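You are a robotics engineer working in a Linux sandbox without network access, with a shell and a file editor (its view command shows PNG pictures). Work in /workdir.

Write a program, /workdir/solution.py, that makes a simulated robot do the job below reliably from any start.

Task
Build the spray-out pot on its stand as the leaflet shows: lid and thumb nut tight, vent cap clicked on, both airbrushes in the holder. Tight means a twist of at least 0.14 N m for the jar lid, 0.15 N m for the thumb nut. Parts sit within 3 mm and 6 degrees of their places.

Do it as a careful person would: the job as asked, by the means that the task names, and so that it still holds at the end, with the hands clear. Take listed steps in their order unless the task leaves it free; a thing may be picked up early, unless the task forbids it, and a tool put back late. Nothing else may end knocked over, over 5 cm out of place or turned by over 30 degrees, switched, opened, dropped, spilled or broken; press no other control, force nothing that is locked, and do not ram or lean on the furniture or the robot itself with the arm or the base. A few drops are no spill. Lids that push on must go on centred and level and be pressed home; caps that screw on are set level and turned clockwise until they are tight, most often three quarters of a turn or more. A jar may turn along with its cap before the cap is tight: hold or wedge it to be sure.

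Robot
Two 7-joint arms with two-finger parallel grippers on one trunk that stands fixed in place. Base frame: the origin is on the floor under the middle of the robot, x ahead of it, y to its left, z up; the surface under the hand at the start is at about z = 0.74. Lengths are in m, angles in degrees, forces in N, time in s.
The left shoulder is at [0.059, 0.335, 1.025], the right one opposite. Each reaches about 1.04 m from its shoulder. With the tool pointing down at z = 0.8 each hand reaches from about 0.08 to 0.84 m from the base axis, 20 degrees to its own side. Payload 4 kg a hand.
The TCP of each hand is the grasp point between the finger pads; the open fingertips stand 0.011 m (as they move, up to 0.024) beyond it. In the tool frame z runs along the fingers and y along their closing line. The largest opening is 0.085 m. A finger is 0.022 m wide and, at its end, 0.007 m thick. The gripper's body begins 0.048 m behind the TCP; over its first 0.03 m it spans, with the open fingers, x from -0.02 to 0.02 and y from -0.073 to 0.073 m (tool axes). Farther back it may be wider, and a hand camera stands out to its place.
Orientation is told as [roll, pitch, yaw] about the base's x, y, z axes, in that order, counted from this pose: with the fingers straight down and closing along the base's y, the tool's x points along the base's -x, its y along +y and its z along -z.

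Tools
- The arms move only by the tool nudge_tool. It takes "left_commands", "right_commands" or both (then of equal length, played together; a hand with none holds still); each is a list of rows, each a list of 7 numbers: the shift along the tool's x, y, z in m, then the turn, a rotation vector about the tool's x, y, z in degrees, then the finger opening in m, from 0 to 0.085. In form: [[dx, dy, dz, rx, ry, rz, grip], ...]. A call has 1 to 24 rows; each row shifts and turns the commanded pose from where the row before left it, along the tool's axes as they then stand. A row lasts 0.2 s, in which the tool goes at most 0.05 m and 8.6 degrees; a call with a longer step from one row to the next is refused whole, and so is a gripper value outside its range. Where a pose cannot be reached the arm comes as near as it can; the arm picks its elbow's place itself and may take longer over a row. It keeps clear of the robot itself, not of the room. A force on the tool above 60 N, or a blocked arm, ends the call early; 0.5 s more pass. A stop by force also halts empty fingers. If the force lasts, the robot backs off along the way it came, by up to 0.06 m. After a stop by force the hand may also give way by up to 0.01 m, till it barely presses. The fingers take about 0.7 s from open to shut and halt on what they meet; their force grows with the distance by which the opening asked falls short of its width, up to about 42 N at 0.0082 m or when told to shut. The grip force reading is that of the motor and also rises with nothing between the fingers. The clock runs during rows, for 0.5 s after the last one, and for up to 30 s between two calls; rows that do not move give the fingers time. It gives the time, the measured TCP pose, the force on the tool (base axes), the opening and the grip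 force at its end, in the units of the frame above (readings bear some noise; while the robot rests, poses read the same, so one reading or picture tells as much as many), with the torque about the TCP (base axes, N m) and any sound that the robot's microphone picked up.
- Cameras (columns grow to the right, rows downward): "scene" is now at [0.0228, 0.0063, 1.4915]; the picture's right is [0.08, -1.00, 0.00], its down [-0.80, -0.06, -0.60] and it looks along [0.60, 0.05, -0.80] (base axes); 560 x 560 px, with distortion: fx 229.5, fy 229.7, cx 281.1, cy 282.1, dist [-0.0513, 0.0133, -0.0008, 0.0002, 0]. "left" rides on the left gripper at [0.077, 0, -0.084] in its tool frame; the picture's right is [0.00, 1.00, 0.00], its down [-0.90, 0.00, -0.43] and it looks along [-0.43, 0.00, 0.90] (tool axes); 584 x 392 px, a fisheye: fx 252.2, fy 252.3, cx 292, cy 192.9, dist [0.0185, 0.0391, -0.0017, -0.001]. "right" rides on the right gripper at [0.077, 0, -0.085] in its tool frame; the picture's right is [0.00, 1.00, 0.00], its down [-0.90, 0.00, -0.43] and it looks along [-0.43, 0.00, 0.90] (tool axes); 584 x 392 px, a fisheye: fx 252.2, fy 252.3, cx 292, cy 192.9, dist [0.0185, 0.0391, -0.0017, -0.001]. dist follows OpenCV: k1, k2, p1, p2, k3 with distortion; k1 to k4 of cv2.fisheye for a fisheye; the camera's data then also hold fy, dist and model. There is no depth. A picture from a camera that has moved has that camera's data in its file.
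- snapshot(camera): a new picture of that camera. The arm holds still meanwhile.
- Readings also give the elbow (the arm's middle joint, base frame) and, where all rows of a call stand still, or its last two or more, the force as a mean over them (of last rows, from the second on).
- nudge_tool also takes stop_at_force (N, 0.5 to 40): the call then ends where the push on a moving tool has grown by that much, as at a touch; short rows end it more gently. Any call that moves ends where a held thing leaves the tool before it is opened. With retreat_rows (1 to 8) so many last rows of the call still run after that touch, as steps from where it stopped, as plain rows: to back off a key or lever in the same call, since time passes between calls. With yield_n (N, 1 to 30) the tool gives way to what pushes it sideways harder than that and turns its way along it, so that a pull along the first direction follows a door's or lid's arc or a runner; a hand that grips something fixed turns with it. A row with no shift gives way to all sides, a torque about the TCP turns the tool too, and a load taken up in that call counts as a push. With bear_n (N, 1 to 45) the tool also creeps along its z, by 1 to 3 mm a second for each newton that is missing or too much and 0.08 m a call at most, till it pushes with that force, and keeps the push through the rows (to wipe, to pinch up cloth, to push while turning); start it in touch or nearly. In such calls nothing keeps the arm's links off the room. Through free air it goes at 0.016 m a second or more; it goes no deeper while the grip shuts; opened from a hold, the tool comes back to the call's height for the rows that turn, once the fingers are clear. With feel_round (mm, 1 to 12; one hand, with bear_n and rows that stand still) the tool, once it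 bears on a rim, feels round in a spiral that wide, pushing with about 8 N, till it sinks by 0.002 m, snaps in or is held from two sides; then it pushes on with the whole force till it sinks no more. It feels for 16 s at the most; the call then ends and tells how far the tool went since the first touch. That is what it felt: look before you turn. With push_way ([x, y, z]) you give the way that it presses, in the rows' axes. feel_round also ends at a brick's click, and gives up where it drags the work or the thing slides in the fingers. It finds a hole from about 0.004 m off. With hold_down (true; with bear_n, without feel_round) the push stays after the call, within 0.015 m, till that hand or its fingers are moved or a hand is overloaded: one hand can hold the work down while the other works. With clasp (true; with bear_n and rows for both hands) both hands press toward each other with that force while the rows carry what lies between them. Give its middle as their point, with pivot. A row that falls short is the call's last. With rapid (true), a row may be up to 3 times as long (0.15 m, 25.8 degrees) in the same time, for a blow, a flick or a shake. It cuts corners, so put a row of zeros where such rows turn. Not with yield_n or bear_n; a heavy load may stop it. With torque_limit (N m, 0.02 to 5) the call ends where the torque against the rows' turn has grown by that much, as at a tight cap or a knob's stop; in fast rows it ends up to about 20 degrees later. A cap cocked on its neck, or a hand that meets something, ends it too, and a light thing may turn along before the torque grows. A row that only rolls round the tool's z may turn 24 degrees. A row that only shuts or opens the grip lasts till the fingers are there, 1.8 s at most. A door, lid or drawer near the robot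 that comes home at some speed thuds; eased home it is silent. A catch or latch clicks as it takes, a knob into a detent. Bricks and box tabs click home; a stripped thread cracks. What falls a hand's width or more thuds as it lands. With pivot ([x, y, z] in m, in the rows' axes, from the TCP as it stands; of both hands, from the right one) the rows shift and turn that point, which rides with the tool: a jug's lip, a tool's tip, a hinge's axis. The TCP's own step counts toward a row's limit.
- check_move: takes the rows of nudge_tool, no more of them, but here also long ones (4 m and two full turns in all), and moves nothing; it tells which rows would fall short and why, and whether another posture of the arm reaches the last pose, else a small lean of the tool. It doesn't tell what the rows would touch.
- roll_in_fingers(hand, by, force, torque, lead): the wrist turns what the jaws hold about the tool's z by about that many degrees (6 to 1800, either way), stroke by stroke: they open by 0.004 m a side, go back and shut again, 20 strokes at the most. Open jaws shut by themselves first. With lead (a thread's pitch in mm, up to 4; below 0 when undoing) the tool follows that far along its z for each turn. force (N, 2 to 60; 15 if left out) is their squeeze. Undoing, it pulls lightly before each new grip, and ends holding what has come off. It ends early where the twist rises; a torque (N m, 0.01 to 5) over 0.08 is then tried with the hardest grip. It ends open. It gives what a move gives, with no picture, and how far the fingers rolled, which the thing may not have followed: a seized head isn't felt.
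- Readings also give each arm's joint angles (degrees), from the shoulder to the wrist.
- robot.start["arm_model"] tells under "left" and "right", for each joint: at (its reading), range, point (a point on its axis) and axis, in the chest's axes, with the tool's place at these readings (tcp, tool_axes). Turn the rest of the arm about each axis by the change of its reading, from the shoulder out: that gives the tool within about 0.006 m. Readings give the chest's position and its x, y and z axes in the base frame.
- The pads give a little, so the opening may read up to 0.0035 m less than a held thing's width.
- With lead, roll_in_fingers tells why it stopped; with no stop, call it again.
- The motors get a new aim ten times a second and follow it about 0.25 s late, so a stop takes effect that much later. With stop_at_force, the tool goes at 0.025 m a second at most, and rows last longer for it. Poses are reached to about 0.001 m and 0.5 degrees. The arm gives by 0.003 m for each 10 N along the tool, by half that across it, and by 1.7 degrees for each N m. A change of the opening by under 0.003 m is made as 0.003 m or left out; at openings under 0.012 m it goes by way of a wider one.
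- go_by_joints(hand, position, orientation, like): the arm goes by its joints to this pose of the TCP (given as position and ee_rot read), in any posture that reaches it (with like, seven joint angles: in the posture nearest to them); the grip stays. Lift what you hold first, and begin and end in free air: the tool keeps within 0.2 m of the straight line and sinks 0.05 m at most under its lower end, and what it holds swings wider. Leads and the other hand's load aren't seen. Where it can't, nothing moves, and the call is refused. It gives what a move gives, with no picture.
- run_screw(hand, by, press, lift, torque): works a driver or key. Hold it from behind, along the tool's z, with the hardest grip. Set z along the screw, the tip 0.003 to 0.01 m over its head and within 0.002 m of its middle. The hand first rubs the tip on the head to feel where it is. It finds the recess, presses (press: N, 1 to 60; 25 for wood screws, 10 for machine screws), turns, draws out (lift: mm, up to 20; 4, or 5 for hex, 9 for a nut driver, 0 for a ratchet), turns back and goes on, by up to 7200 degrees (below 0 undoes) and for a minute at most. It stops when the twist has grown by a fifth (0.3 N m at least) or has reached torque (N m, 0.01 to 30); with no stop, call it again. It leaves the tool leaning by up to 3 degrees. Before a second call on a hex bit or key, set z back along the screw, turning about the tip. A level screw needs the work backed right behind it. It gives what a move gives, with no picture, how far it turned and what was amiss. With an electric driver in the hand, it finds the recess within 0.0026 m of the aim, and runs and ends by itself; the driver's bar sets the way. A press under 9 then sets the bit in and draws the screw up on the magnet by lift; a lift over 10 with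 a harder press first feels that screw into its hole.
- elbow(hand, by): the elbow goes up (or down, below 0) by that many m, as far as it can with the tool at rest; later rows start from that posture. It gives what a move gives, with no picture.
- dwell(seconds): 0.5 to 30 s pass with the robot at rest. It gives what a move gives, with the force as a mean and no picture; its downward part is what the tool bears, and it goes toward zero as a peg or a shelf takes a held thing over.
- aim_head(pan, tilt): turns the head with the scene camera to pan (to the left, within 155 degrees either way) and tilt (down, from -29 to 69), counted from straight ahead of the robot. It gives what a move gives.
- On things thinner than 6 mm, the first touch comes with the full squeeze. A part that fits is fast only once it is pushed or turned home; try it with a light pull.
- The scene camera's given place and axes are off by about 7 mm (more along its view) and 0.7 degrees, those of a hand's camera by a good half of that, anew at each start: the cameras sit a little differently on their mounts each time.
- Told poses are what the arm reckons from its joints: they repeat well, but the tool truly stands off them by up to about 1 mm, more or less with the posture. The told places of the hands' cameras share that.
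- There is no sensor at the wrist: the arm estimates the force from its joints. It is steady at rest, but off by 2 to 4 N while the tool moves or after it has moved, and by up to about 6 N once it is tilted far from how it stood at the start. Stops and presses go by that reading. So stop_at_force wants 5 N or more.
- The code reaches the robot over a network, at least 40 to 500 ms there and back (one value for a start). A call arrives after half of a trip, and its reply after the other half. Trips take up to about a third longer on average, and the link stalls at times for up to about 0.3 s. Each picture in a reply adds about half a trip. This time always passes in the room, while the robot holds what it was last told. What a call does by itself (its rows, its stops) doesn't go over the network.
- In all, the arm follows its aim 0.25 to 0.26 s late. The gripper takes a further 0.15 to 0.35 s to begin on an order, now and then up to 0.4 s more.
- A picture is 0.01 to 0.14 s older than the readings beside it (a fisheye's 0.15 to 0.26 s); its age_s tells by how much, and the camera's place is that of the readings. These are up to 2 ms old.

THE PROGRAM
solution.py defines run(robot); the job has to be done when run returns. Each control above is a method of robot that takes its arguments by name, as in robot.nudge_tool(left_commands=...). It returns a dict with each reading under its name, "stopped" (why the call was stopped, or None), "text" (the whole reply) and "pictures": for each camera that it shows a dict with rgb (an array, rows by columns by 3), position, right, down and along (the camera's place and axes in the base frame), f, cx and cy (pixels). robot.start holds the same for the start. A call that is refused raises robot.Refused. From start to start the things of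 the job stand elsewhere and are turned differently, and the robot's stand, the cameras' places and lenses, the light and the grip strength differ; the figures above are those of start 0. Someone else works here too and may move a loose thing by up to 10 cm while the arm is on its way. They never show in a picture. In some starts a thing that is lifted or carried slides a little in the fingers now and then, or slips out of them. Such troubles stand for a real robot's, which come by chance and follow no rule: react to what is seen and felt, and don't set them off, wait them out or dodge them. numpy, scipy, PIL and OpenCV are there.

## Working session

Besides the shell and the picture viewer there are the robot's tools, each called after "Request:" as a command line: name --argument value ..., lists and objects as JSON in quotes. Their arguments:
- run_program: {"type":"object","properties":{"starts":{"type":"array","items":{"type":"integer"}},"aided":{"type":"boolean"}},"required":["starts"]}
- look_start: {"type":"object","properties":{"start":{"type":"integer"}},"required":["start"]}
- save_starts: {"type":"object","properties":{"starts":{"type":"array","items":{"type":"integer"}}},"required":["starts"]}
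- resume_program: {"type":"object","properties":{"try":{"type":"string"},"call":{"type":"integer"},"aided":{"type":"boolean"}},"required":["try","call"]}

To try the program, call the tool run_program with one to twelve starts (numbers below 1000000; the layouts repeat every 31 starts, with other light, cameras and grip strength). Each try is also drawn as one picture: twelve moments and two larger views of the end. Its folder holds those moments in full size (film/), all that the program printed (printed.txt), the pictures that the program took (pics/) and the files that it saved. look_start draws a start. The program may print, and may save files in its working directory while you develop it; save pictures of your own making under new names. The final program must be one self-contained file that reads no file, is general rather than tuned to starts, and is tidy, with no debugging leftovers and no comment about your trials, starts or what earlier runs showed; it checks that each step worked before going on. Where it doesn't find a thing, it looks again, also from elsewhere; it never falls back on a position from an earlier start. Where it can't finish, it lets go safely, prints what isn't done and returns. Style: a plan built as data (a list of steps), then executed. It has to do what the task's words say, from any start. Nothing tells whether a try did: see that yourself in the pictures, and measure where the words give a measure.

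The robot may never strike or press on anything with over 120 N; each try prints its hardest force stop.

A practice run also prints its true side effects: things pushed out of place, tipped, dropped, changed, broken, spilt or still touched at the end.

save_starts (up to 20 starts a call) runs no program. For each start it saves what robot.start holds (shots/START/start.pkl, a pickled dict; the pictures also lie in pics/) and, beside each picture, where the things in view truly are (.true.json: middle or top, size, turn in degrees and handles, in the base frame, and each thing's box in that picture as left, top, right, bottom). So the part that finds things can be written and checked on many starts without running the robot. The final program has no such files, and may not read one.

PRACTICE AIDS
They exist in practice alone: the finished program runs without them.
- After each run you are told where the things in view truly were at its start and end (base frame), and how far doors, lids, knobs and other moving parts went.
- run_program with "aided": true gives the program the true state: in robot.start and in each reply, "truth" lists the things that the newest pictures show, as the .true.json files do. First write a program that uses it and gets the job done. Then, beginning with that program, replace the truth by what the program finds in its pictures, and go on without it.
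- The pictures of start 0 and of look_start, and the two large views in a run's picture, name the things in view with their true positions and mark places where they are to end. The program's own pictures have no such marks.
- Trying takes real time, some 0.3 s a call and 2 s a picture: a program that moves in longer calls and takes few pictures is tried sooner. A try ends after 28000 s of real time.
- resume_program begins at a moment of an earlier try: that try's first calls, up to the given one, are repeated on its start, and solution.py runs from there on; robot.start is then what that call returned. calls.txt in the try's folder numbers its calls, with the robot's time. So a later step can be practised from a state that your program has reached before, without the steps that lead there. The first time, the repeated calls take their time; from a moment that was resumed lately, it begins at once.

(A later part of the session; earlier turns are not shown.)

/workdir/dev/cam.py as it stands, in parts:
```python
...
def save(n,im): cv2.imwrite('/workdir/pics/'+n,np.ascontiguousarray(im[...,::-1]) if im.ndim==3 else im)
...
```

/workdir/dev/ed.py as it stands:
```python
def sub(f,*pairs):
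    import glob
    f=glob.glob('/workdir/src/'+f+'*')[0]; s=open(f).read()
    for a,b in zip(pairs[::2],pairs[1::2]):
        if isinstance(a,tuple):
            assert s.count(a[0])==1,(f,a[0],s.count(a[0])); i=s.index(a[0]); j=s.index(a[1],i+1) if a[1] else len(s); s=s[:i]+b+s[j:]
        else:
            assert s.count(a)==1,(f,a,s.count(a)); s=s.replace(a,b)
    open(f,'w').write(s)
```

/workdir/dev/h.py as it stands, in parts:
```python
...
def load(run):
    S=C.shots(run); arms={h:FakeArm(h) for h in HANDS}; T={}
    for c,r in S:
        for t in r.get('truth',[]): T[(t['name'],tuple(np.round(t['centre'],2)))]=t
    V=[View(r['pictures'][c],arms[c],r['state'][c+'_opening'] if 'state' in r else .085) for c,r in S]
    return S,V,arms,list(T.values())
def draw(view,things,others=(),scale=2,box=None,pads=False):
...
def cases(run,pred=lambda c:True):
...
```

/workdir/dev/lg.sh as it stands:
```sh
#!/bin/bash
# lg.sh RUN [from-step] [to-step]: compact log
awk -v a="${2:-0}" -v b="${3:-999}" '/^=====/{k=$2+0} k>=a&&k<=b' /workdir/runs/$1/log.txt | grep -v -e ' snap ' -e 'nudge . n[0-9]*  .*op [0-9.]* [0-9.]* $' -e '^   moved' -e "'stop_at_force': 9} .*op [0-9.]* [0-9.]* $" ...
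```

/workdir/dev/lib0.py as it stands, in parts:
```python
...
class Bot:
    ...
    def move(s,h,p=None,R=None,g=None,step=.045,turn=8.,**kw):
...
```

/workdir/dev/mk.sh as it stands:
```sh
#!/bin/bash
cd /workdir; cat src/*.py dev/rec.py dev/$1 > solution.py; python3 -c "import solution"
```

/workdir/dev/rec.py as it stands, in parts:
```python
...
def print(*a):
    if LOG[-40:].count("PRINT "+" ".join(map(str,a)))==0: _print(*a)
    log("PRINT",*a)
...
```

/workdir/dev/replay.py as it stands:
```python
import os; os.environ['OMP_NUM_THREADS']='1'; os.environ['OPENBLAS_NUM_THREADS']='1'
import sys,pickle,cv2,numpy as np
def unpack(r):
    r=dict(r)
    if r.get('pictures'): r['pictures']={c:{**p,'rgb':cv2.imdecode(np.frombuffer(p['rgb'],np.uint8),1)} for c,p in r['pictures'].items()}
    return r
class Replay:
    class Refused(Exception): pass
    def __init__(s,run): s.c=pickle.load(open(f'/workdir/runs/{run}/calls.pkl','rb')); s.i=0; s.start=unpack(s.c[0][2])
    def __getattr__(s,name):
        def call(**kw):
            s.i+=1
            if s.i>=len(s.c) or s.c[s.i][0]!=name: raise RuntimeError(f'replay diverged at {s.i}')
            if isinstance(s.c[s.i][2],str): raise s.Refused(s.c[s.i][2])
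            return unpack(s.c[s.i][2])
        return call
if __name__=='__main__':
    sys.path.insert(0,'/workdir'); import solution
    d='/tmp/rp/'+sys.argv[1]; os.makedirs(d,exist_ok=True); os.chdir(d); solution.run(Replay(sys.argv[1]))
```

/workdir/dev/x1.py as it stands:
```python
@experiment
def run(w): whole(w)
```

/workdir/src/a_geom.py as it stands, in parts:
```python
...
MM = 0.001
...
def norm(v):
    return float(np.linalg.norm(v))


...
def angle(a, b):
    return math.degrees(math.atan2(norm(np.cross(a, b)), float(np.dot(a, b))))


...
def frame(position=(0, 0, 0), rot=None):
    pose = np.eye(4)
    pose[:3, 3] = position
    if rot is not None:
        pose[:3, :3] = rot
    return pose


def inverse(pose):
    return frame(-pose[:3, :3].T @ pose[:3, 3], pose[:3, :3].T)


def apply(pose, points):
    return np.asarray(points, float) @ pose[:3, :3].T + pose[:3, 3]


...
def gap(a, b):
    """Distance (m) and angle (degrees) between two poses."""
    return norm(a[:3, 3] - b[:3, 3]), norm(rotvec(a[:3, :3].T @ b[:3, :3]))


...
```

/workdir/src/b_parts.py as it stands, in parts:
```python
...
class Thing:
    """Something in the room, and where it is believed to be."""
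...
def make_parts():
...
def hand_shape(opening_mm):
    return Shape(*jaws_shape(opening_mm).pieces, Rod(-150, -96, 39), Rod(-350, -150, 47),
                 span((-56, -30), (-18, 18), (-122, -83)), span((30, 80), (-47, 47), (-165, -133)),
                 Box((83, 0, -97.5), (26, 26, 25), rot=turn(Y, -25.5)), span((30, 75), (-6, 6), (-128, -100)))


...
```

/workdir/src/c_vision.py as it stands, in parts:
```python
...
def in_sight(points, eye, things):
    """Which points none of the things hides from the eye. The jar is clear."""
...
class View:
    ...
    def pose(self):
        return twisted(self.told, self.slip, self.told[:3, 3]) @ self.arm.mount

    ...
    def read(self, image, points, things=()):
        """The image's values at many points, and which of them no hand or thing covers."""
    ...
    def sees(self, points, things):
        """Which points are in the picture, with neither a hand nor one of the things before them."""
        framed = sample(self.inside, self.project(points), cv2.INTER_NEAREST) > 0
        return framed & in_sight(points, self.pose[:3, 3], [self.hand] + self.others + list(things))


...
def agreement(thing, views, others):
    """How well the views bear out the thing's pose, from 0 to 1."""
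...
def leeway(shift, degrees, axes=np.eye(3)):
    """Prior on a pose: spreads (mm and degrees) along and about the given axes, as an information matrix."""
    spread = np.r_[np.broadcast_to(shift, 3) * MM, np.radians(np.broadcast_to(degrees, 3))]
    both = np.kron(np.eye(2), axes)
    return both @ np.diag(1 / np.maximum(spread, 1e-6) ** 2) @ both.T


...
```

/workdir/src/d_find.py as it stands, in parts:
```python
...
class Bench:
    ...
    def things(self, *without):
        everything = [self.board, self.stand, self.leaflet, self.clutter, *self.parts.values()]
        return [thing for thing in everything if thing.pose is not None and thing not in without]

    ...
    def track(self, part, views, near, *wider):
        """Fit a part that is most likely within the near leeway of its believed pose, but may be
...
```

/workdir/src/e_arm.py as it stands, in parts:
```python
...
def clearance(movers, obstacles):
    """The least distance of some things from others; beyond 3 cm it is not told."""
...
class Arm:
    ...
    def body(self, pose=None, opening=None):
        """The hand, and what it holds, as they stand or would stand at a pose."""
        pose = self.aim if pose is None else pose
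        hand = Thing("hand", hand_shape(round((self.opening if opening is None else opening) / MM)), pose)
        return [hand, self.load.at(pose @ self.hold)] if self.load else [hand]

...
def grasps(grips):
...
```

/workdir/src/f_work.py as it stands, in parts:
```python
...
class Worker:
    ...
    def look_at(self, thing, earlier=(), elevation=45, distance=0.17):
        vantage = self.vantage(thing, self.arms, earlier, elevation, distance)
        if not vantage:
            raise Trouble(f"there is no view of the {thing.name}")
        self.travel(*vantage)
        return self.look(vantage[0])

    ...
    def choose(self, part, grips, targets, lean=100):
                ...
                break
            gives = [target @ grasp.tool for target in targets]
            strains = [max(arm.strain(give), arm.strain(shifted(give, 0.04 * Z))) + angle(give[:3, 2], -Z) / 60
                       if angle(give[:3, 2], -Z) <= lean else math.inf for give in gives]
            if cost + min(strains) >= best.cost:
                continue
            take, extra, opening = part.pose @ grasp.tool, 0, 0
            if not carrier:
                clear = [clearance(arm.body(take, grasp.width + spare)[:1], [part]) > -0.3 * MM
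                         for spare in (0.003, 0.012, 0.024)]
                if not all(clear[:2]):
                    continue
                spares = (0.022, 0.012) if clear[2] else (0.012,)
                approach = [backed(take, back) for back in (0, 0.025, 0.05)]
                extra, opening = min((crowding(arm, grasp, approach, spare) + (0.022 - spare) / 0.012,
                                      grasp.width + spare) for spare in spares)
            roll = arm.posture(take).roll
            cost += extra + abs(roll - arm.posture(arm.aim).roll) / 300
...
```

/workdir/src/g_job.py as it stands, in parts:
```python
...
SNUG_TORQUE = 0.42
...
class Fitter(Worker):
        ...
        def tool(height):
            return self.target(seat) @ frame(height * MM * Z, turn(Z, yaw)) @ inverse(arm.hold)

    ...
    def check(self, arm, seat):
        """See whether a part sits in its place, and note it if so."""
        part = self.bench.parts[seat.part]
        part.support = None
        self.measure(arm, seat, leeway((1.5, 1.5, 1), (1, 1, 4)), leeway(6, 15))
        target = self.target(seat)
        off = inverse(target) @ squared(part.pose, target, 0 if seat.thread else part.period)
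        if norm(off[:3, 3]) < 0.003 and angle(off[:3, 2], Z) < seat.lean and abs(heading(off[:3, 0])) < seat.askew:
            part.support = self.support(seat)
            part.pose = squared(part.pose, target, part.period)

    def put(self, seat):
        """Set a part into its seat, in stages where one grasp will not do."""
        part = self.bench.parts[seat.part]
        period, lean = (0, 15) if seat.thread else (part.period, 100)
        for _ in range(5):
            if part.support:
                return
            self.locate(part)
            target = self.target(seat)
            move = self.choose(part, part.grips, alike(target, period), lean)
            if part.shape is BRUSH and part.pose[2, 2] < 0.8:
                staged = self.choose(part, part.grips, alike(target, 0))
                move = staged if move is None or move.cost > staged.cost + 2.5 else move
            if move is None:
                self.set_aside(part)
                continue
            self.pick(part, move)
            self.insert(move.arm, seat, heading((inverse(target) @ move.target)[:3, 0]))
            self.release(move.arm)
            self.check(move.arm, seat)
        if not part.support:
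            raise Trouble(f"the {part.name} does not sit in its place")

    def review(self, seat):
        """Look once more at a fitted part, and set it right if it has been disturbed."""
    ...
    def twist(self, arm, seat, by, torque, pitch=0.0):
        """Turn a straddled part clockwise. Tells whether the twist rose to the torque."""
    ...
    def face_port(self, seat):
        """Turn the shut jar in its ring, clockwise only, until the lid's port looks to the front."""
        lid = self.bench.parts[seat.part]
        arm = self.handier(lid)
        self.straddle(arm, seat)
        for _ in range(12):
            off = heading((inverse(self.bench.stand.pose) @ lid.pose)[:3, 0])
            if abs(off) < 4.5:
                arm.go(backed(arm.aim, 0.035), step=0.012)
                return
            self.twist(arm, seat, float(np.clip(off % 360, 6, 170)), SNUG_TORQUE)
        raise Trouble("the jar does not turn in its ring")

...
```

```bash
cd /workdir && python3 - <<'E'
import pickle,glob,numpy as np
np.set_printoptions(precision=1,suppress=True,linewidth=200)
for f in sorted(glob.glob('/workdir/runs/02[59]_*/calls.pkl')):
    C=pickle.load(open(f,'rb')); ck=pickle.load(open(f.replace('calls','ck'),'rb')); T={}; out=[]
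    marks={v[0]:k for k,v in ck.items()}
    for n,(name,kw,r) in enumerate(C):
        if isinstance(r,str): continue
        if name=='snapshot':
            B=[t for t in r.get('truth',[]) if 'airbrush' in t['name'] and t['centre'][2]>.86]
            for t in r.get('truth',[]): T[t['name']]=t
        if marks.get(n) in('11','12','13','end') and 'thumb nut' in T:
            o=np.array(T['pot stand']['centre'])+(0,-.058,0)
            out.append(str(((np.array(T['thumb nut']['centre'])-o)*1000)[:2+(marks[n]=='end')]))
    if out: print(f.split('/')[-2],*out,'|',*[f"{((np.array(t['centre'])-o)*1000)} {t['tilt']}" for t in B])
E
```

```text
025_start0 [0. 0.] [0. 0.] [0. 3.] [-2.  0. 97.] | [  4. -39. 110.] 4 [  1.  40. 110.] 5
025_start10 [193. -63. -14.] |
025_start11 [165. 177. -12.] |
025_start12 [0. 0.] [0. 0.] [ 0.  0. 97.] | [ -3.  44. 148.] 49
025_start13 [0. 0.] [0. 0.] [-1.  3.] [-1.  0. 97.] | [  3. -40. 110.] 4 [  4.  40. 110.] 4
025_start22 [ 1. -0.] [ 0. -0.] [0. 3.] | [ -4. -37. 110.] 3 [  6.  40. 110.] 4
025_start3 [0. 0.] [0. 0.] [0. 2.] [-2.  0. 97.] | [  3.  40. 110.] 5 [  3. -40. 110.] 3
025_start4 [0. 0.] [0. 0.] [0. 2.] [ 0.  2. 98.] | [  7.  42. 108.] 2 [ -7. -52. 145.] 11
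025_start5 [0. 0.] [0. 0.] [0. 2.] [ 0.  0. 97.] | [  7. -39. 109.] 1 [  4.  40. 109.] 1
025_start7 [0. 0.] [0. 0.] [0. 2.] [-2.  0. 97.] | [  2. -40. 110.] 4 [  3.  39. 110.] 5
025_start8 [-1.  0.] [-1.  0.] [-1.  2.] [-2.  0. 97.] | [  3.  40. 110.] 5 [  1. -40. 110.] 5
025_start9 [0. 0.] [0. 0.] [0. 2.] [-2.  0. 97.] | [  2. -40. 110.] 5 [  3.  40. 110.] 5
029_start11 [0. 0.] [0. 0.] [0. 2.] [ 0.  0. 97.] | [  7. -41. 109.] 2 [  3.  39. 110.] 4
029_start18 [0. 0.] [0. 0.] [0. 2.] [ 0.  0. 97.] | [  5. -40. 109.] 1 [  5.  40. 110.] 4
029_start19 [0. 0.] [0. 0.] [0. 2.] [-1.  0. 97.] | [  3. -40. 110.] 3 [  3.  40. 110.] 5
029_start21 [0. 0.] [-1.  0.] [0. 2.] [-1. -1. 97.] | [  5.  40. 109.] 2 [  4. -41. 109.] 2
029_start23 [1. 1.] [0. 0.] [0. 3.] [ 0.  0. 97.] | [  3. -40. 109.] 2 [  6.  40. 110.] 4
029_start24 [0. 0.] [0. 0.] [0. 1.] [-1.  0. 97.] | [  5.  40. 109.] 1 [  5. -40. 109.] 2
029_start25 [0. 0.] [0. 0.] [1. 3.] [ 0.  0. 97.] | [  5. -40. 109.] 1 [  6.  41. 110.] 4
029_start26 [0. 0.] [0. 0.] [0. 2.] [-1.  0. 97.] | [  4. -39. 110.] 4 [  5.  40. 110.] 4
029_start27 [0. 0.] [0. 0.] [0. 2.] [ 0.  0. 97.] | [  3.  40. 110.] 4 [  7. -40. 109.] 2
029_start28 [0. 0.] [0. 0.] [ 0.  0. 97.] |
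029_start29 [-1.  0.] [0. 0.] [0. 2.] [-2. -1. 97.] | [  3. -41. 109.] 2 [  3.  39. 110.] 5
029_start30 [0. 0.] [0. 1.] [0. 3.] [ 0. -1. 97.] | [  5.  39. 110.] 4 [  6. -41. 109.] 1
```

```bash
cd /workdir && W=190 bash dev/lg.sh 038_start9834 12 12 | grep -v "None\|elbow" | head -50; cat dev/t20.py
```

```text
===== 12 424 t 1118.0
CHOOSE first airbrush left cost 8.9 open 0.033 take-tilt 9 give-tilt 80 tool [44.6 20.6  3.6]
CHOOSE first airbrush right cost 3.1 open 0.045 take-tilt 23 give-tilt 60 tool [-33.2  15.5  34. ]
SHOWS ['pick'] first airbrush True [0.7] [ 545.4 -248.   749.3] tilt 82.2 yaw 107.3 
SHOWS ['insert'] first airbrush True [0.68, 0.68] [565.7  83.2 904.7] tilt 0.9 yaw 178.2 
  #447 t1167.9 nudge r n16 {'stop_at_force': 6} [0.5983, 0.0679, 0.9093] [-18.4, 58.0, -107.4] F [-0.1, -2.1, 1.0] op 0.0224 44.1 stopped in row 16 (right hand): TOUCH
INSERTED first airbrush proud -0.2
SHOWS ['check'] first airbrush True [0.71, 0.71] [566.2  85.7 874.8] tilt 4.3 yaw 178.6 
   JUMP first airbrush [ 0.9  2.  -0.1] [-2.1  3.7  0.5] 0.6s
CHECK first airbrush False [ 1.4  1.4 -0.3]
CHOOSE first airbrush left cost 2.4 open 0.045 take-tilt 18 give-tilt 13 tool [-34.5  -3.1  42.6]
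SHOWS ['pick'] first airbrush True [0.68] [566.5  85.9 874.8] tilt 4.3 yaw 178.9 
SHOWS ['insert'] first airbrush True [0.56, 0.52] [564.6  85.5 903.5] tilt 1.2 yaw -0.5 
  #478 t1228.6 nudge l n15 {'stop_at_force': 6} [0.53, 0.0787, 0.9178] [-9.7, -11.1, 90.7] F [0.0, -1.3, -1.3] op 0.0224 43.7 stopped in row 15 (left hand): TOUCH
INSERTED first airbrush proud -0.5
SHOWS ['check'] first airbrush True [0.54, 0.51] [563.7  82.6 881. ] tilt 6.3 yaw 4.9 
   JUMP first airbrush [-1.5  1.3  5.8] [3.8 5.3 5.8] 2.8s
CHECK first airbrush False [-0.2 -2.6  6.3]
CHOOSE first airbrush left cost 0.8 open 0.045 take-tilt 6 give-tilt 9 tool [-34.6   0.   42.9]
SHOWS ['pick'] first airbrush True [0.61] [566.7  83.7 881. ] tilt 6.3 yaw 3.8 
PRINT set the first airbrush into the holder: the fingers did not close on the first airbrush
  #497 t1263.5 nudge l n9 {'stop_at_force': 15} [0.5336, 0.0752, 0.9716] [-4.1, -4.0, 93.4] F [0.4, -3.3, -1.9] op 0.012 0.0 
FIND first airbrush False [566.7  83.7 881. ] tilt 6.3 yaw 3.8 [np.float64(0.21), np.float64(0.13), np.float64(0.12)]  1.8s
SHOWS ['search'] first airbrush True [0.68, 0.69, 0.68] [566.7  85.8 874.9] tilt 2.0 yaw -0.8 
   JUMP first airbrush [ 0.2  1.5 -5.5] [-5.7 -5.6 -4.5] 1.1s
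CHOOSE first airbrush left cost 1.0 open 0.045 take-tilt 10 give-tilt 9 tool [-34.6   0.   42.9]
SHOWS ['pick'] first airbrush True [0.71] [566.6  86.  874.9] tilt 1.6 yaw -1.3 
SHOWS ['insert'] first airbrush True [0.67, 0.66] [563.5  85.  903.4] tilt 0.3 yaw -0.9 
  #530 t1326.6 nudge l n15 {'stop_at_force': 6} [0.5303, 0.0846, 0.918] [9.0, 0.0, -90.6] F [-0.8, -1.5, -2.3] op 0.0224 44.0 stopped in row 15 (left hand): TOUCH
INSERTED first airbrush proud -0.5
SHOWS ['check'] first airbrush True [0.65, 0.71] [563.9  85.  874.9] tilt 3.1 yaw 0.4 
   JUMP first airbrush [-0.9  1.2  0.6] [-2.4 -1.6  0.8] 0.6s
CHECK first airbrush True [-0.2  0.2  0.1]
from h import *
run,name=sys.argv[1:3]; k=int(sys.argv[3]); margin=float(sys.argv[4]) if len(sys.argv)>4 else 1.8
c,b,p,V=list(cases(run,lambda c:c['part']==name and c['kind']=='find'))[k]
print(np.round(inverse(b.board.pose)@p.pose,3))
V=b.best_views(p,V,b.things(p),4)
ims=[crop(v,p,b.things(p),450,margin=margin) for v in V]
while len(ims)<4: ims.append(ims[0]*0)
C.save('t20.png',np.vstack([np.hstack(ims[:2]),np.hstack(ims[2:])]))
```

```bash
cd /workdir && cat > dev/t29.py <<'E'
"""An intermediate leeway in check?"""
from h import *
from multiprocessing import Pool
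def job(run):
    out=[]
    for c,b,p,V in cases(run,lambda c:c['kind']=='shows' and 'priors' in c):
        if not np.allclose(c['priors'][-1],leeway(6,15)): continue
        r=[(p.pose,agreement(p,V,b.things(p)))]
        p.pose=c['believed']; ok=b.track(p,V,c['priors'][0],leeway((2,2,1),3),c['priors'][-1]); r.append((p.pose,agreement(p,V,b.things(p))))
        g=gap(r[0][0],r[1][0]); a=angle(r[0][0][:3,2],r[1][0][:3,2])
        out.append((run,p.name,ok,round(g[0]/MM,1),round(a,1),round(r[0][1],2),round(r[1][1],2),*[round(angle(x[0][:3,2],Z),1) for x in r]))
    return out
if __name__=='__main__':
    R=sum(Pool(2).map(job,sorted(os.path.basename(d) for d in glob.glob('/workdir/runs/038_*'))),[])
    print(len(R))
    for r in R:
        if r[3]>.7 or r[4]>1.2 or not r[2]: print(*r)
E
cd dev; time python3 t29.py; grep -c "CHECK.*False" ../runs/038*/log.txt | tr '\n' ' ' | sed 's#../runs/038_start##g;s#/log.txt##g'; grep -h -B3 "CHECK.*False" ../runs/038*/log.txt | grep "SHOWS" | cut -c16-120
```

```text
171
038_start9834 first airbrush True 7.7 9.5 0.53 0.64 6.3 3.2
10362:1 10890:2 11418:0 11947:2 12475:1 13003:0 13531:1 14059:1 14587:2 15117:1 9304:1 9834:3  second airbrush True [0.64, 0.64] [613.4 -99.2 875.7] tilt 3.5 yaw -179.4 
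 first airbrush True [0.59, 0.66] [ 564.2 -115.7  874.7] tilt 1.3 yaw 59.2 
 second airbrush True [0.45, 0.68] [ 562.8 -198.7  875.7] tilt 3.8 yaw 59.3 
 first airbrush True [0.64, 0.6] [ 563.7 -115.6  875.8] tilt 2.8 yaw 60.1 
 second airbrush True [0.65, 0.66] [ 564.3 -198.8  876.4] tilt 3.9 yaw 150.2 
 second airbrush True [0.77, 0.65] [ 613.7 -148.2  875.5] tilt 3.2 yaw -179.1 
 second airbrush True [0.64, 0.0] [ 563.1 -148.   873.4] tilt 7.2 yaw -1.9 
 second airbrush True [0.67, 0.0] [610.4 -97.6 871.5] tilt 4.6 yaw -1.2 
 filter True [0.71, 0.6] [561.6 113.  844.5] tilt 11.1 yaw 67.2 
 second airbrush True [0.67, 0.7] [564.8 -47.2 874.9] tilt 2.4 yaw -179.7 
 second airbrush True [0.59, 0.67] [614.1 -97.6 875.1] tilt 3.5 yaw -178.4 
 filter True [0.83, 0.71] [613.3 110.5 845.1] tilt 25.9 yaw -100.0 
 first airbrush True [0.71, 0.71] [566.2  85.7 874.8] tilt 4.3 yaw 178.6 
 first airbrush True [0.54, 0.51] [563.7  82.6 881. ] tilt 6.3 yaw 4.9 
 second airbrush True [0.38, 0.68] [562.5   2.8 874.8] tilt 2.7 yaw -179.8 
real	2m20.978s
user	4m20.504s
sys	0m0.972s
```

```bash
cd /workdir; for r in 14587 9304; do W=170 bash dev/lg.sh 038_start$r 6 6 | grep -v "None\|elbow" | head -20; done; W=170 bash dev/lg.sh 038_start14059 13 15 | grep -v "None\|elbow" | tail -22
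```

```text
===== 6 212 t 440.1
CHOOSE filter left cost 0.6 open 0.044 take-tilt 0 give-tilt 0 tool [ 0.   0.  31.4]
SHOWS ['pick'] filter True [0.69] [592.4 222.6 745.5] tilt 0.1 yaw 59.6 
SHOWS ['insert'] filter True [0.43, 0.0] [563.1 114.9 858.2] tilt 0.9 yaw 59.5 
   JUMP filter [ 1.1  1.2 -2.7] [0.5 0.7 0.1] 1.5s
  #238 t489.5 nudge l n8 {'stop_at_force': 6} [0.5622, 0.1115, 0.8792] [-0.6, -0.4, 44.7] F [-0.7, -0.4, 1.4] op 0.0216 40.9 stopped in row 8 (left hand): TOUCH
INSERTED filter proud 1.3
SHOWS ['check'] filter True [0.71, 0.6] [561.6 113.  844.5] tilt 11.1 yaw 67.2 
   JUMP filter [-0.5  0.3 -0.7] [ 0.5 11.1  7.1] 0.2s
CHECK filter False [-1.   0.4  0.7]
CHOOSE filter left cost 1.7 open 0.044 take-tilt 11 give-tilt 0 tool [ 0.   0.  31.4]
SHOWS ['pick'] filter True [0.81] [561.5 112.4 844.5] tilt 11.1 yaw 69.1 
SHOWS ['insert'] filter True [0.46, 0.61] [563.1 113.1 860.4] tilt 0.3 yaw 60.0 
  #265 t533.1 nudge l n9 {'stop_at_force': 6} [0.5621, 0.1127, 0.8753] [0.1, 0.2, 164.9] F [-2.1, -1.8, 0.4] op 0.0216 40.8 stopped in row 9 (left hand): TOUCH
INSERTED filter proud 0.1
SHOWS ['check'] filter True [0.82, 0.77] [562.6 112.6 842.5] tilt 0.4 yaw 59.9 
CHECK filter True [-0.   0.2 -1.1]
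===== 6 201 t 412.3
CHOOSE filter left cost 0.5 open 0.044 take-tilt 0 give-tilt 0 tool [ 0.   0.  31.4]
SHOWS ['pick'] filter True [0.7] [523.3   3.5 745.8] tilt 0.1 yaw 24.2 
SHOWS ['insert'] filter True [0.65, 0.16] [612.4 113.2 859.5] tilt 28.6 yaw 30.4 
   JUMP filter [ 1.5  0.4 -1.4] [-7.9 27.3 -1.7] 1.7s
PRINT set the filter into the lid: the filter has slid in the fingers
  #229 t466.6 nudge l n10 {'stop_at_force': 15} [0.6144, 0.1135, 0.9372] [-0.1, -0.2, -164.7] F [0.3, 0.5, 1.5] op 0.0218 28.0 
CHOOSE filter left cost 2.2 open 0.000 take-tilt 0 give-tilt 28 tool [-12.9   3.1  29.1]
SHOWS ['insert'] filter True [0.63, 0.17] [614.7 113.  859.8] tilt 0.4 yaw -89.2 
  #245 t498.0 nudge l n9 {'stop_at_force': 6} [0.6171, 0.1256, 0.8734] [-0.2, 28.6, 77.0] F [1.1, 0.1, 0.8] op 0.0218 27.4 stopped in row 9 (left hand): TOUCH
INSERTED filter proud -0.0
SHOWS ['check'] filter True [0.83, 0.71] [613.3 110.5 845.1] tilt 25.9 yaw -100.0 
   JUMP filter [0.1 1.2 0.8] [-25.2   5.6 -11. ] 0.2s
CHECK filter False [-0.8 -2.4  1.5]
CHOOSE filter left cost 2.7 open 0.044 take-tilt 26 give-tilt 0 tool [ 0.   0.  31.4]
SHOWS ['pick'] filter True [0.81] [613.4 110.5 845.1] tilt 25.9 yaw -99.5 
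SHOWS ['insert'] filter True [0.38, 0.39] [614.2 114.  859.4] tilt 0.4 yaw -119.7 
  #271 t539.2 nudge l n9 {'stop_at_force': 6} [0.614, 0.1122, 0.8753] [-0.1, -0.1, 45.3] F [2.1, -0.6, -0.2] op 0.0221 28.2 stopped in row 9 (left hand): TOUCH
INSERTED filter proud -0.5
SHOWS ['check'] filter True [0.72, 0.73] [614.7 112.9 842.6] tilt 0.5 yaw -119.7 
INSERTED second airbrush proud -4.3
SHOWS ['check'] second airbrush True [0.67, 0.0] [610.4 -97.6 871.5] tilt 4.6 yaw -1.2 
   JUMP second airbrush [-2.  -1.1  1.3] [-2.2 -4.  -0.3] 0.4s
CHECK second airbrush False [-0.8 -0.5 -3.5]
CHOOSE second airbrush right cost 1.1 open 0.045 take-tilt 13 give-tilt 9 tool [-34.6   0.   42.9]
SHOWS ['pick'] second airbrush True [0.58] [613.  -95.  871.5] tilt 4.8 yaw -1.3 
SHOWS ['insert'] second airbrush True [0.7, 0.68] [609.9 -99.9 906.3] tilt 1.7 yaw -0.9 
   JUMP second airbrush [-1.3 -2.   3.3] [0.8 1.2 0.1] 0.9s
PRINT set the second airbrush into the holder: the second airbrush has slid in the fingers
CHOOSE second airbrush right cost 0.2 open 0.000 take-tilt 9 give-tilt 10 tool [-34.2   2.6  38.7]
SHOWS ['insert'] second airbrush True [0.7, 0.66] [611.5 -95.2 903.8] tilt 0.1 yaw -0.9 
  #523 t1049.5 nudge r n15 {'stop_at_force': 6} [0.5776, -0.0919, 0.9137] [-11.0, 1.0, 88.6] F [-0.3, -1.4, 1.6] op 0.022 34.8 stopped in row 15 (right hand): TOUCH
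INSERTED second airbrush proud 0.3
SHOWS ['check'] second airbrush True [0.74, 0.69] [611.  -97.1 875. ] tilt 2.7 yaw -1.7 
CHECK second airbrush True [-0.8  0.  -0.4]
===== 14 530 t 1056.2
SHOWS ['check'] first airbrush True [0.63, 0.68] [613.2 -18.2 875.4] tilt 4.3 yaw -0.6 
   JUMP first airbrush [-1.6 -1.8  1.9] [ 2.9 -2.9 -0.1] 0.6s
CHECK first airbrush True [-1.7 -0.7  1.4]
===== 15 537 t 1063.2
SHOWS ['check'] second airbrush True [0.71, 0.71] [610.8 -96.9 875.3] tilt 2.5 yaw -1.7 
CHECK second airbrush True [-0.8  0.3  0.1]
```

```bash
cd /workdir && grep -E "SHOWS.*, 0\.[01][0-9]?\]" runs/038*/log.txt | sed 's#runs/038_start##;s#/log.txt:SHOWS##' | cut -c1-70; cat > dev/t30.py <<'E'
from h import *
ims=[]
for run in ('038_start14059','038_start14587','038_start13531','038_start9304'):
    for c,b,p,V in cases(run,lambda c:c['kind']=='shows' and 'priors' in c and c['part'] in('filter','second airbrush')):
        a=agreement(p,V[1:2],b.things(p))
        if a<.2 and len(V)==2:
            v=V[1]; ah=apply(inverse(v.pose),p.centre)
            print(run,p.name,c['n'],round(a,2),v.tool[:3,3],round(norm(ah),3),round(angle(ah,Z)),v.sees(p.skin,b.things(p)).mean(),in_sight(p.skin,v.pose[:3,3],b.things(p)).mean())
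            ims.append(cv2.resize(draw(v,[p],b.things(p),1),None,fx=.75,fy=.75))
ims=(ims+[ims[0]*0]*6)[:6]
C.save('t30.png',np.vstack([np.hstack(ims[:3]),np.hstack(ims[3:])]))
E
cd dev; python3 t30.py
```

```text
11418 ['insert'] splash guard True [0.74, 0.0] [563.6 112.  839.6] til
11418 ['check'] splash guard True [0.79, 0.0] [563.6 112.3 799.4] tilt
11418 ['twist'] thumb nut True [0.52, 0.0] [563.1  -8.  858.3] tilt 0.
11418 ['twist'] thumb nut True [0.53, 0.0] [563.2  -7.5 855.8] tilt 0.
13531 ['twist'] lid True [0.63, 0.0] [562.9  12.2 817.9] tilt 0.4 yaw 
13531 ['twist'] lid True [0.58, 0.0] [562.9  12.  816.6] tilt 0.6 yaw 
13531 ['insert'] second airbrush True [0.64, 0.0] [ 562.2 -145.5  905.
13531 ['check'] second airbrush True [0.64, 0.0] [ 563.1 -148.   873.4
14059 ['insert'] second airbrush True [0.71, 0.0] [611.  -95.2 904.7] 
14059 ['check'] second airbrush True [0.67, 0.0] [610.4 -97.6 871.5] t
14587 ['insert'] filter True [0.43, 0.0] [563.1 114.9 858.2] tilt 0.9 
9304 ['insert'] filter True [0.65, 0.16] [612.4 113.2 859.5] tilt 28.6
9304 ['insert'] filter True [0.63, 0.17] [614.7 113.  859.8] tilt 0.4 
9834 ['twist'] thumb nut True [0.53, 0.0] [563.   43.3 858.3] tilt 3.6
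9834 ['twist'] thumb nut True [0.53, 0.0] [563.   43.3 855.9] tilt 3.6
038_start14059 second airbrush 484 0.0 [0.451  0.5008 1.0305] 0.599 89 0.0 1.0
038_start14059 second airbrush 492 0.0 [0.451  0.5008 1.0305] 0.614 86 0.0 0.7941176470588235
038_start14587 filter 236 0.0 [0.5866 0.0047 0.8696] 0.173 23 0.041666666666666664 1.0
038_start13531 second airbrush 488 0.0 [0.4495 0.4993 1.0309] 0.627 92 0.0 1.0
038_start13531 second airbrush 496 0.0 [0.4495 0.4994 1.0309] 0.641 89 0.0 0.8198529411764706
038_start9304 filter 227 0.16 [0.6149 0.0016 0.8641] 0.172 25 0.08333333333333333 1.0
038_start9304 filter 243 0.17 [ 0.6157 -0.0004  0.8647] 0.172 25 0.875 1.0
```

View /workdir/pics/t30.png

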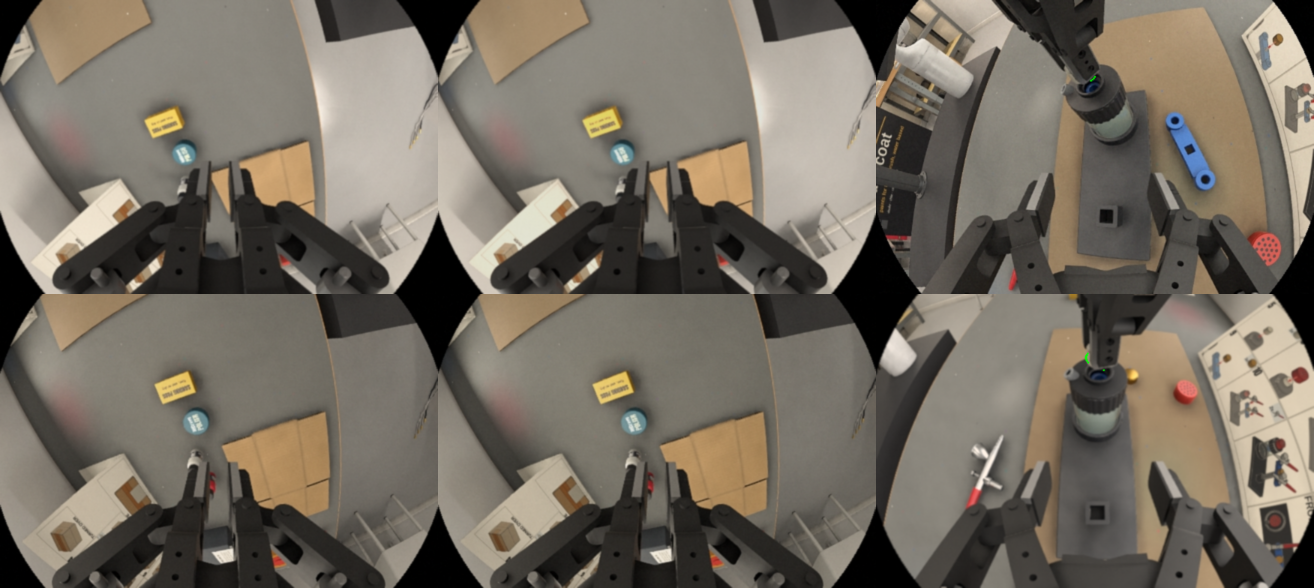

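```bash
cd /workdir && W=170 bash dev/lg.sh 038_start14059 12 13 | grep -v "None\|elbow" | head -24; grep -E "#48[0-9] " runs/038_start14059/log.txt | cut -c1-170; cd dev; python3 - <<'E'
from h import *
ims=[]
for run,n in (('038_start14059',484),('038_start13531',488)):
    for c,b,p,V in cases(run,lambda c:c['n']==n and 'priors' in c):
        print(V[1].opening); ims.append(cv2.resize(np.clip(V[1].image,0,255).astype(np.uint8)[170:330,200:380],None,fx=3,fy=3,interpolation=cv2.INTER_CUBIC))
C.save('t31.png',np.hstack(ims))
E
```

```text
===== 12 439 t 920.0
CHOOSE first airbrush right cost 2.0 open 0.045 take-tilt 25 give-tilt 22 tool [-34.4   6.1  41.8]
SHOWS ['pick'] first airbrush True [0.41] [ 613.5 -175.   780. ] tilt 6.5 yaw -6.8 
SHOWS ['insert'] first airbrush True [0.63, 0.56] [613.8 -15.4 904.6] tilt 1.9 yaw -0.9 
   JUMP first airbrush [-1.2  2.8  0.5] [-1.9  0.7 -0. ] 1.0s
  #459 t956.5 nudge r n16 {'stop_at_force': 6} [0.5835, -0.0137, 0.9154] [10.2, -17.7, -95.1] F [-2.5, -0.5, 2.5] op 0.022 34.8 stopped in row 16 (right hand): TOUCH
INSERTED first airbrush proud -0.1
SHOWS ['check'] first airbrush True [0.67, 0.66] [615.1 -15.4 874. ] tilt 3.3 yaw -0.3 
   JUMP first airbrush [-2.   1.2 -0.3] [-3.3 -1.   1.4] 0.7s
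CHECK first airbrush True [-0.2  0.8 -0.2]
===== 13 465 t 961.3
CHOOSE second airbrush right cost 5.1 open 0.045 take-tilt 47 give-tilt 41 tool [-34.3  13.4  41. ]
CHOOSE second airbrush right cost 2.7 open 0.045 take-tilt 4 give-tilt 90 tool [-31.8  17.9  25.2]
SHOWS ['pick'] second airbrush True [0.59] [ 472.  -152.6  747.5] tilt 87.2 yaw -117.6 
SHOWS ['insert'] second airbrush True [0.71, 0.0] [611.  -95.2 904.7] tilt 0.1 yaw -1.1 
  #486 t998.2 nudge r n16 {'stop_at_force': 6} [0.5796, -0.0837, 0.9127] [-12.0, 39.2, 81.3] F [-2.6, -1.6, 6.0] op 0.0224 34.4 
INSERTED second airbrush proud -4.3
SHOWS ['check'] second airbrush True [0.67, 0.0] [610.4 -97.6 871.5] tilt 4.6 yaw -1.2 
   JUMP second airbrush [-2.  -1.1  1.3] [-2.2 -4.  -0.3] 0.4s
CHECK second airbrush False [-0.8 -0.5 -3.5]
CHOOSE second airbrush right cost 1.1 open 0.045 take-tilt 13 give-tilt 9 tool [-34.6   0.   42.9]
SHOWS ['pick'] second airbrush True [0.58] [613.  -95.  871.5] tilt 4.8 yaw -1.3 
SHOWS ['insert'] second airbrush True [0.7, 0.68] [609.9 -99.9 906.3] tilt 1.7 yaw -0.9 
   JUMP second airbrush [-1.3 -2.   3.3] [0.8 1.2 0.1] 0.9s
  #480 t990.1 nudge r n4 {'stop_at_force': 9} [0.5774, -0.0815, 0.9441] [-11.5, 39.2, 81.7] F [-1.5, -1.6, 1.5] T [0.5, -0.01, 0.27] op 0.0224 35.2 
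  #482 snap right
  #484 snap left
  #485 t994.4 nudge r n1  [0.5786, -0.0833, 0.9407] [-11.5, 39.2, 81.7] F [-1.9, -1.5, 1.2] T [0.49, 0.0, 0.17] op 0.0224 34.8 
  #486 t998.2 nudge r n16 {'stop_at_force': 6} [0.5796, -0.0837, 0.9127] [-12.0, 39.2, 81.3] F [-2.6, -1.6, 6.0] T [0.52, -0.37, 0.13] op 0.0224 34.4 
  #487 t999.8 nudge r n1  [0.5791, -0.0838, 0.9127] [-12.1, 39.2, 81.2] F [-2.2, -1.7, 1.3] T [0.55, -0.21, 0.13] op 0.034 0.1 
  #488 t1001.1 nudge r n3  [0.5752, -0.0629, 0.9338] [-11.5, 39.3, 81.6] F [-2.3, -1.5, 1.4] T [0.45, -0.11, 0.19] op 0.034 0.0 
0.012
0.0124
```

View /workdir/pics/t31.png

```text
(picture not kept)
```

```bash
cd /workdir && python3 - <<'E'
exec(open('/workdir/dev/ed.py').read())
sub('g','leeway((1.5, 1.5, 1), (1, 1, 4)), leeway(6, 15))','leeway((1.5, 1.5, 1), (1, 1, 4)), leeway((2, 2, 1), 3), leeway(6, 15))',
'''            self.check(move.arm, seat)
        if not part.support:
''','''            self.check(move.arm, seat)
            if not part.support:
                self.check_anew(seat)
        if not part.support:
''','''    def put(self, seat):''','''    def check_anew(self, seat):
        self.check(self.look_at(self.bench.parts[seat.part], elevation=65).arm, seat)

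    def put(self, seat):''','''        part = self.bench.parts[seat.part]
        if part.support:
            self.check(self.look_at(part, elevation=65).arm, seat)
''','''        if self.bench.parts[seat.part].support:
            self.check_anew(seat)
''','''            if abs(off) < 4.5:''','''            if -4.5 < off < 3.5:''',
'''            self.twist(arm, seat, float(np.clip(off % 360, 6, 170)), SNUG_TORQUE)''',
'''            self.twist(arm, seat, max(off % 360 / math.ceil(off % 360 / 170), 6), SNUG_TORQUE)''')
sub('f','''                clear = [clearance(arm.body(take, grasp.width + spare)[:1], [part]) > -0.3 * MM
                         for spare in (0.003, 0.012, 0.024)]''','''                clear = [clearance(arm.body(take, grasp.width + spare * MM)[:1], [part]) > least * MM
                         for spare, least in ((3, -0.3), (12, -0.3), (24, 2.5))]''')
E
cd dev; python3 - <<'E'
from h import *
for n,p in make_parts().items():
    G=list(grasps(p.grips)); p.pose=frame(); c=np.array([[clearance([Thing('hand',hand_shape(round(g.width/MM+s)),g.tool)],[p])/MM for s in(3,12,24)] for g in G]); ok=(c[:,:2]>-.3).all(1)
    print(n,len(G),ok.sum(),'wide before',(ok&(c[:,2]>-.3)).sum(),'now',(ok&(c[:,2]>2.5)).sum(),'tight at 12:',(ok&(c[:,1]<1.5)).sum(),c[0])
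E
time python3 sim.py 0 31 0.15 0.2 | tail -8 | cut -c1-220
```

```text
post 232 232 wide before 232 now 232 tight at 12: 0 [ 1.65  6.15 12.15]
lid 100 100 wide before 100 now 100 tight at 12: 0 [ 1.4  5.9 11.9]
holder bar 60 60 wide before 60 now 60 tight at 12: 0 [ 1.5  6.  12. ]
splash guard 480 216 wide before 216 now 168 tight at 12: 0 [1.5723 2.0277 3.2063]
vent cap 240 240 wide before 240 now 240 tight at 12: 0 [ 1.5  6.  12. ]
first airbrush 828 828 wide before 828 now 756 tight at 12: 0 [ 1.4     5.9    11.6561]
second airbrush 828 828 wide before 828 now 756 tight at 12: 0 [ 1.4     5.9    11.6561]
thumb nut 240 240 wide before 240 now 240 tight at 12: 0 [ 1.8  6.3 12.3]
filter 240 240 wide before 240 now 240 tight at 12: 0 [ 1.6  6.1 12.1]
jar 240 240 wide before 240 now 240 tight at 12: 0 [ 1.7  6.2 12.2]
9 ok 536 {} {j6: 20.76, elb: 1.02, arms: 0.2} [1x the right hand has no clear way] 21s
ok 31/31 calls 567 {'drop': 15, 'elbow': 231, 'slide': 35, 'aside': 8} cpu 21
real	5m36.267s
user	11m0.925s
sys	0m0.429s
```

```bash
cd /workdir && bash dev/mk.sh x1.py; python3 -c "
print([31*(700+23*i)+k for i,k in enumerate((11,18,19,21,22,23,24,25,26,27,28,29))])"
```

```text
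[21711, 22431, 23145, 23860, 24574, 25288, 26002, 26716, 27430, 28144, 28858, 29572]
```

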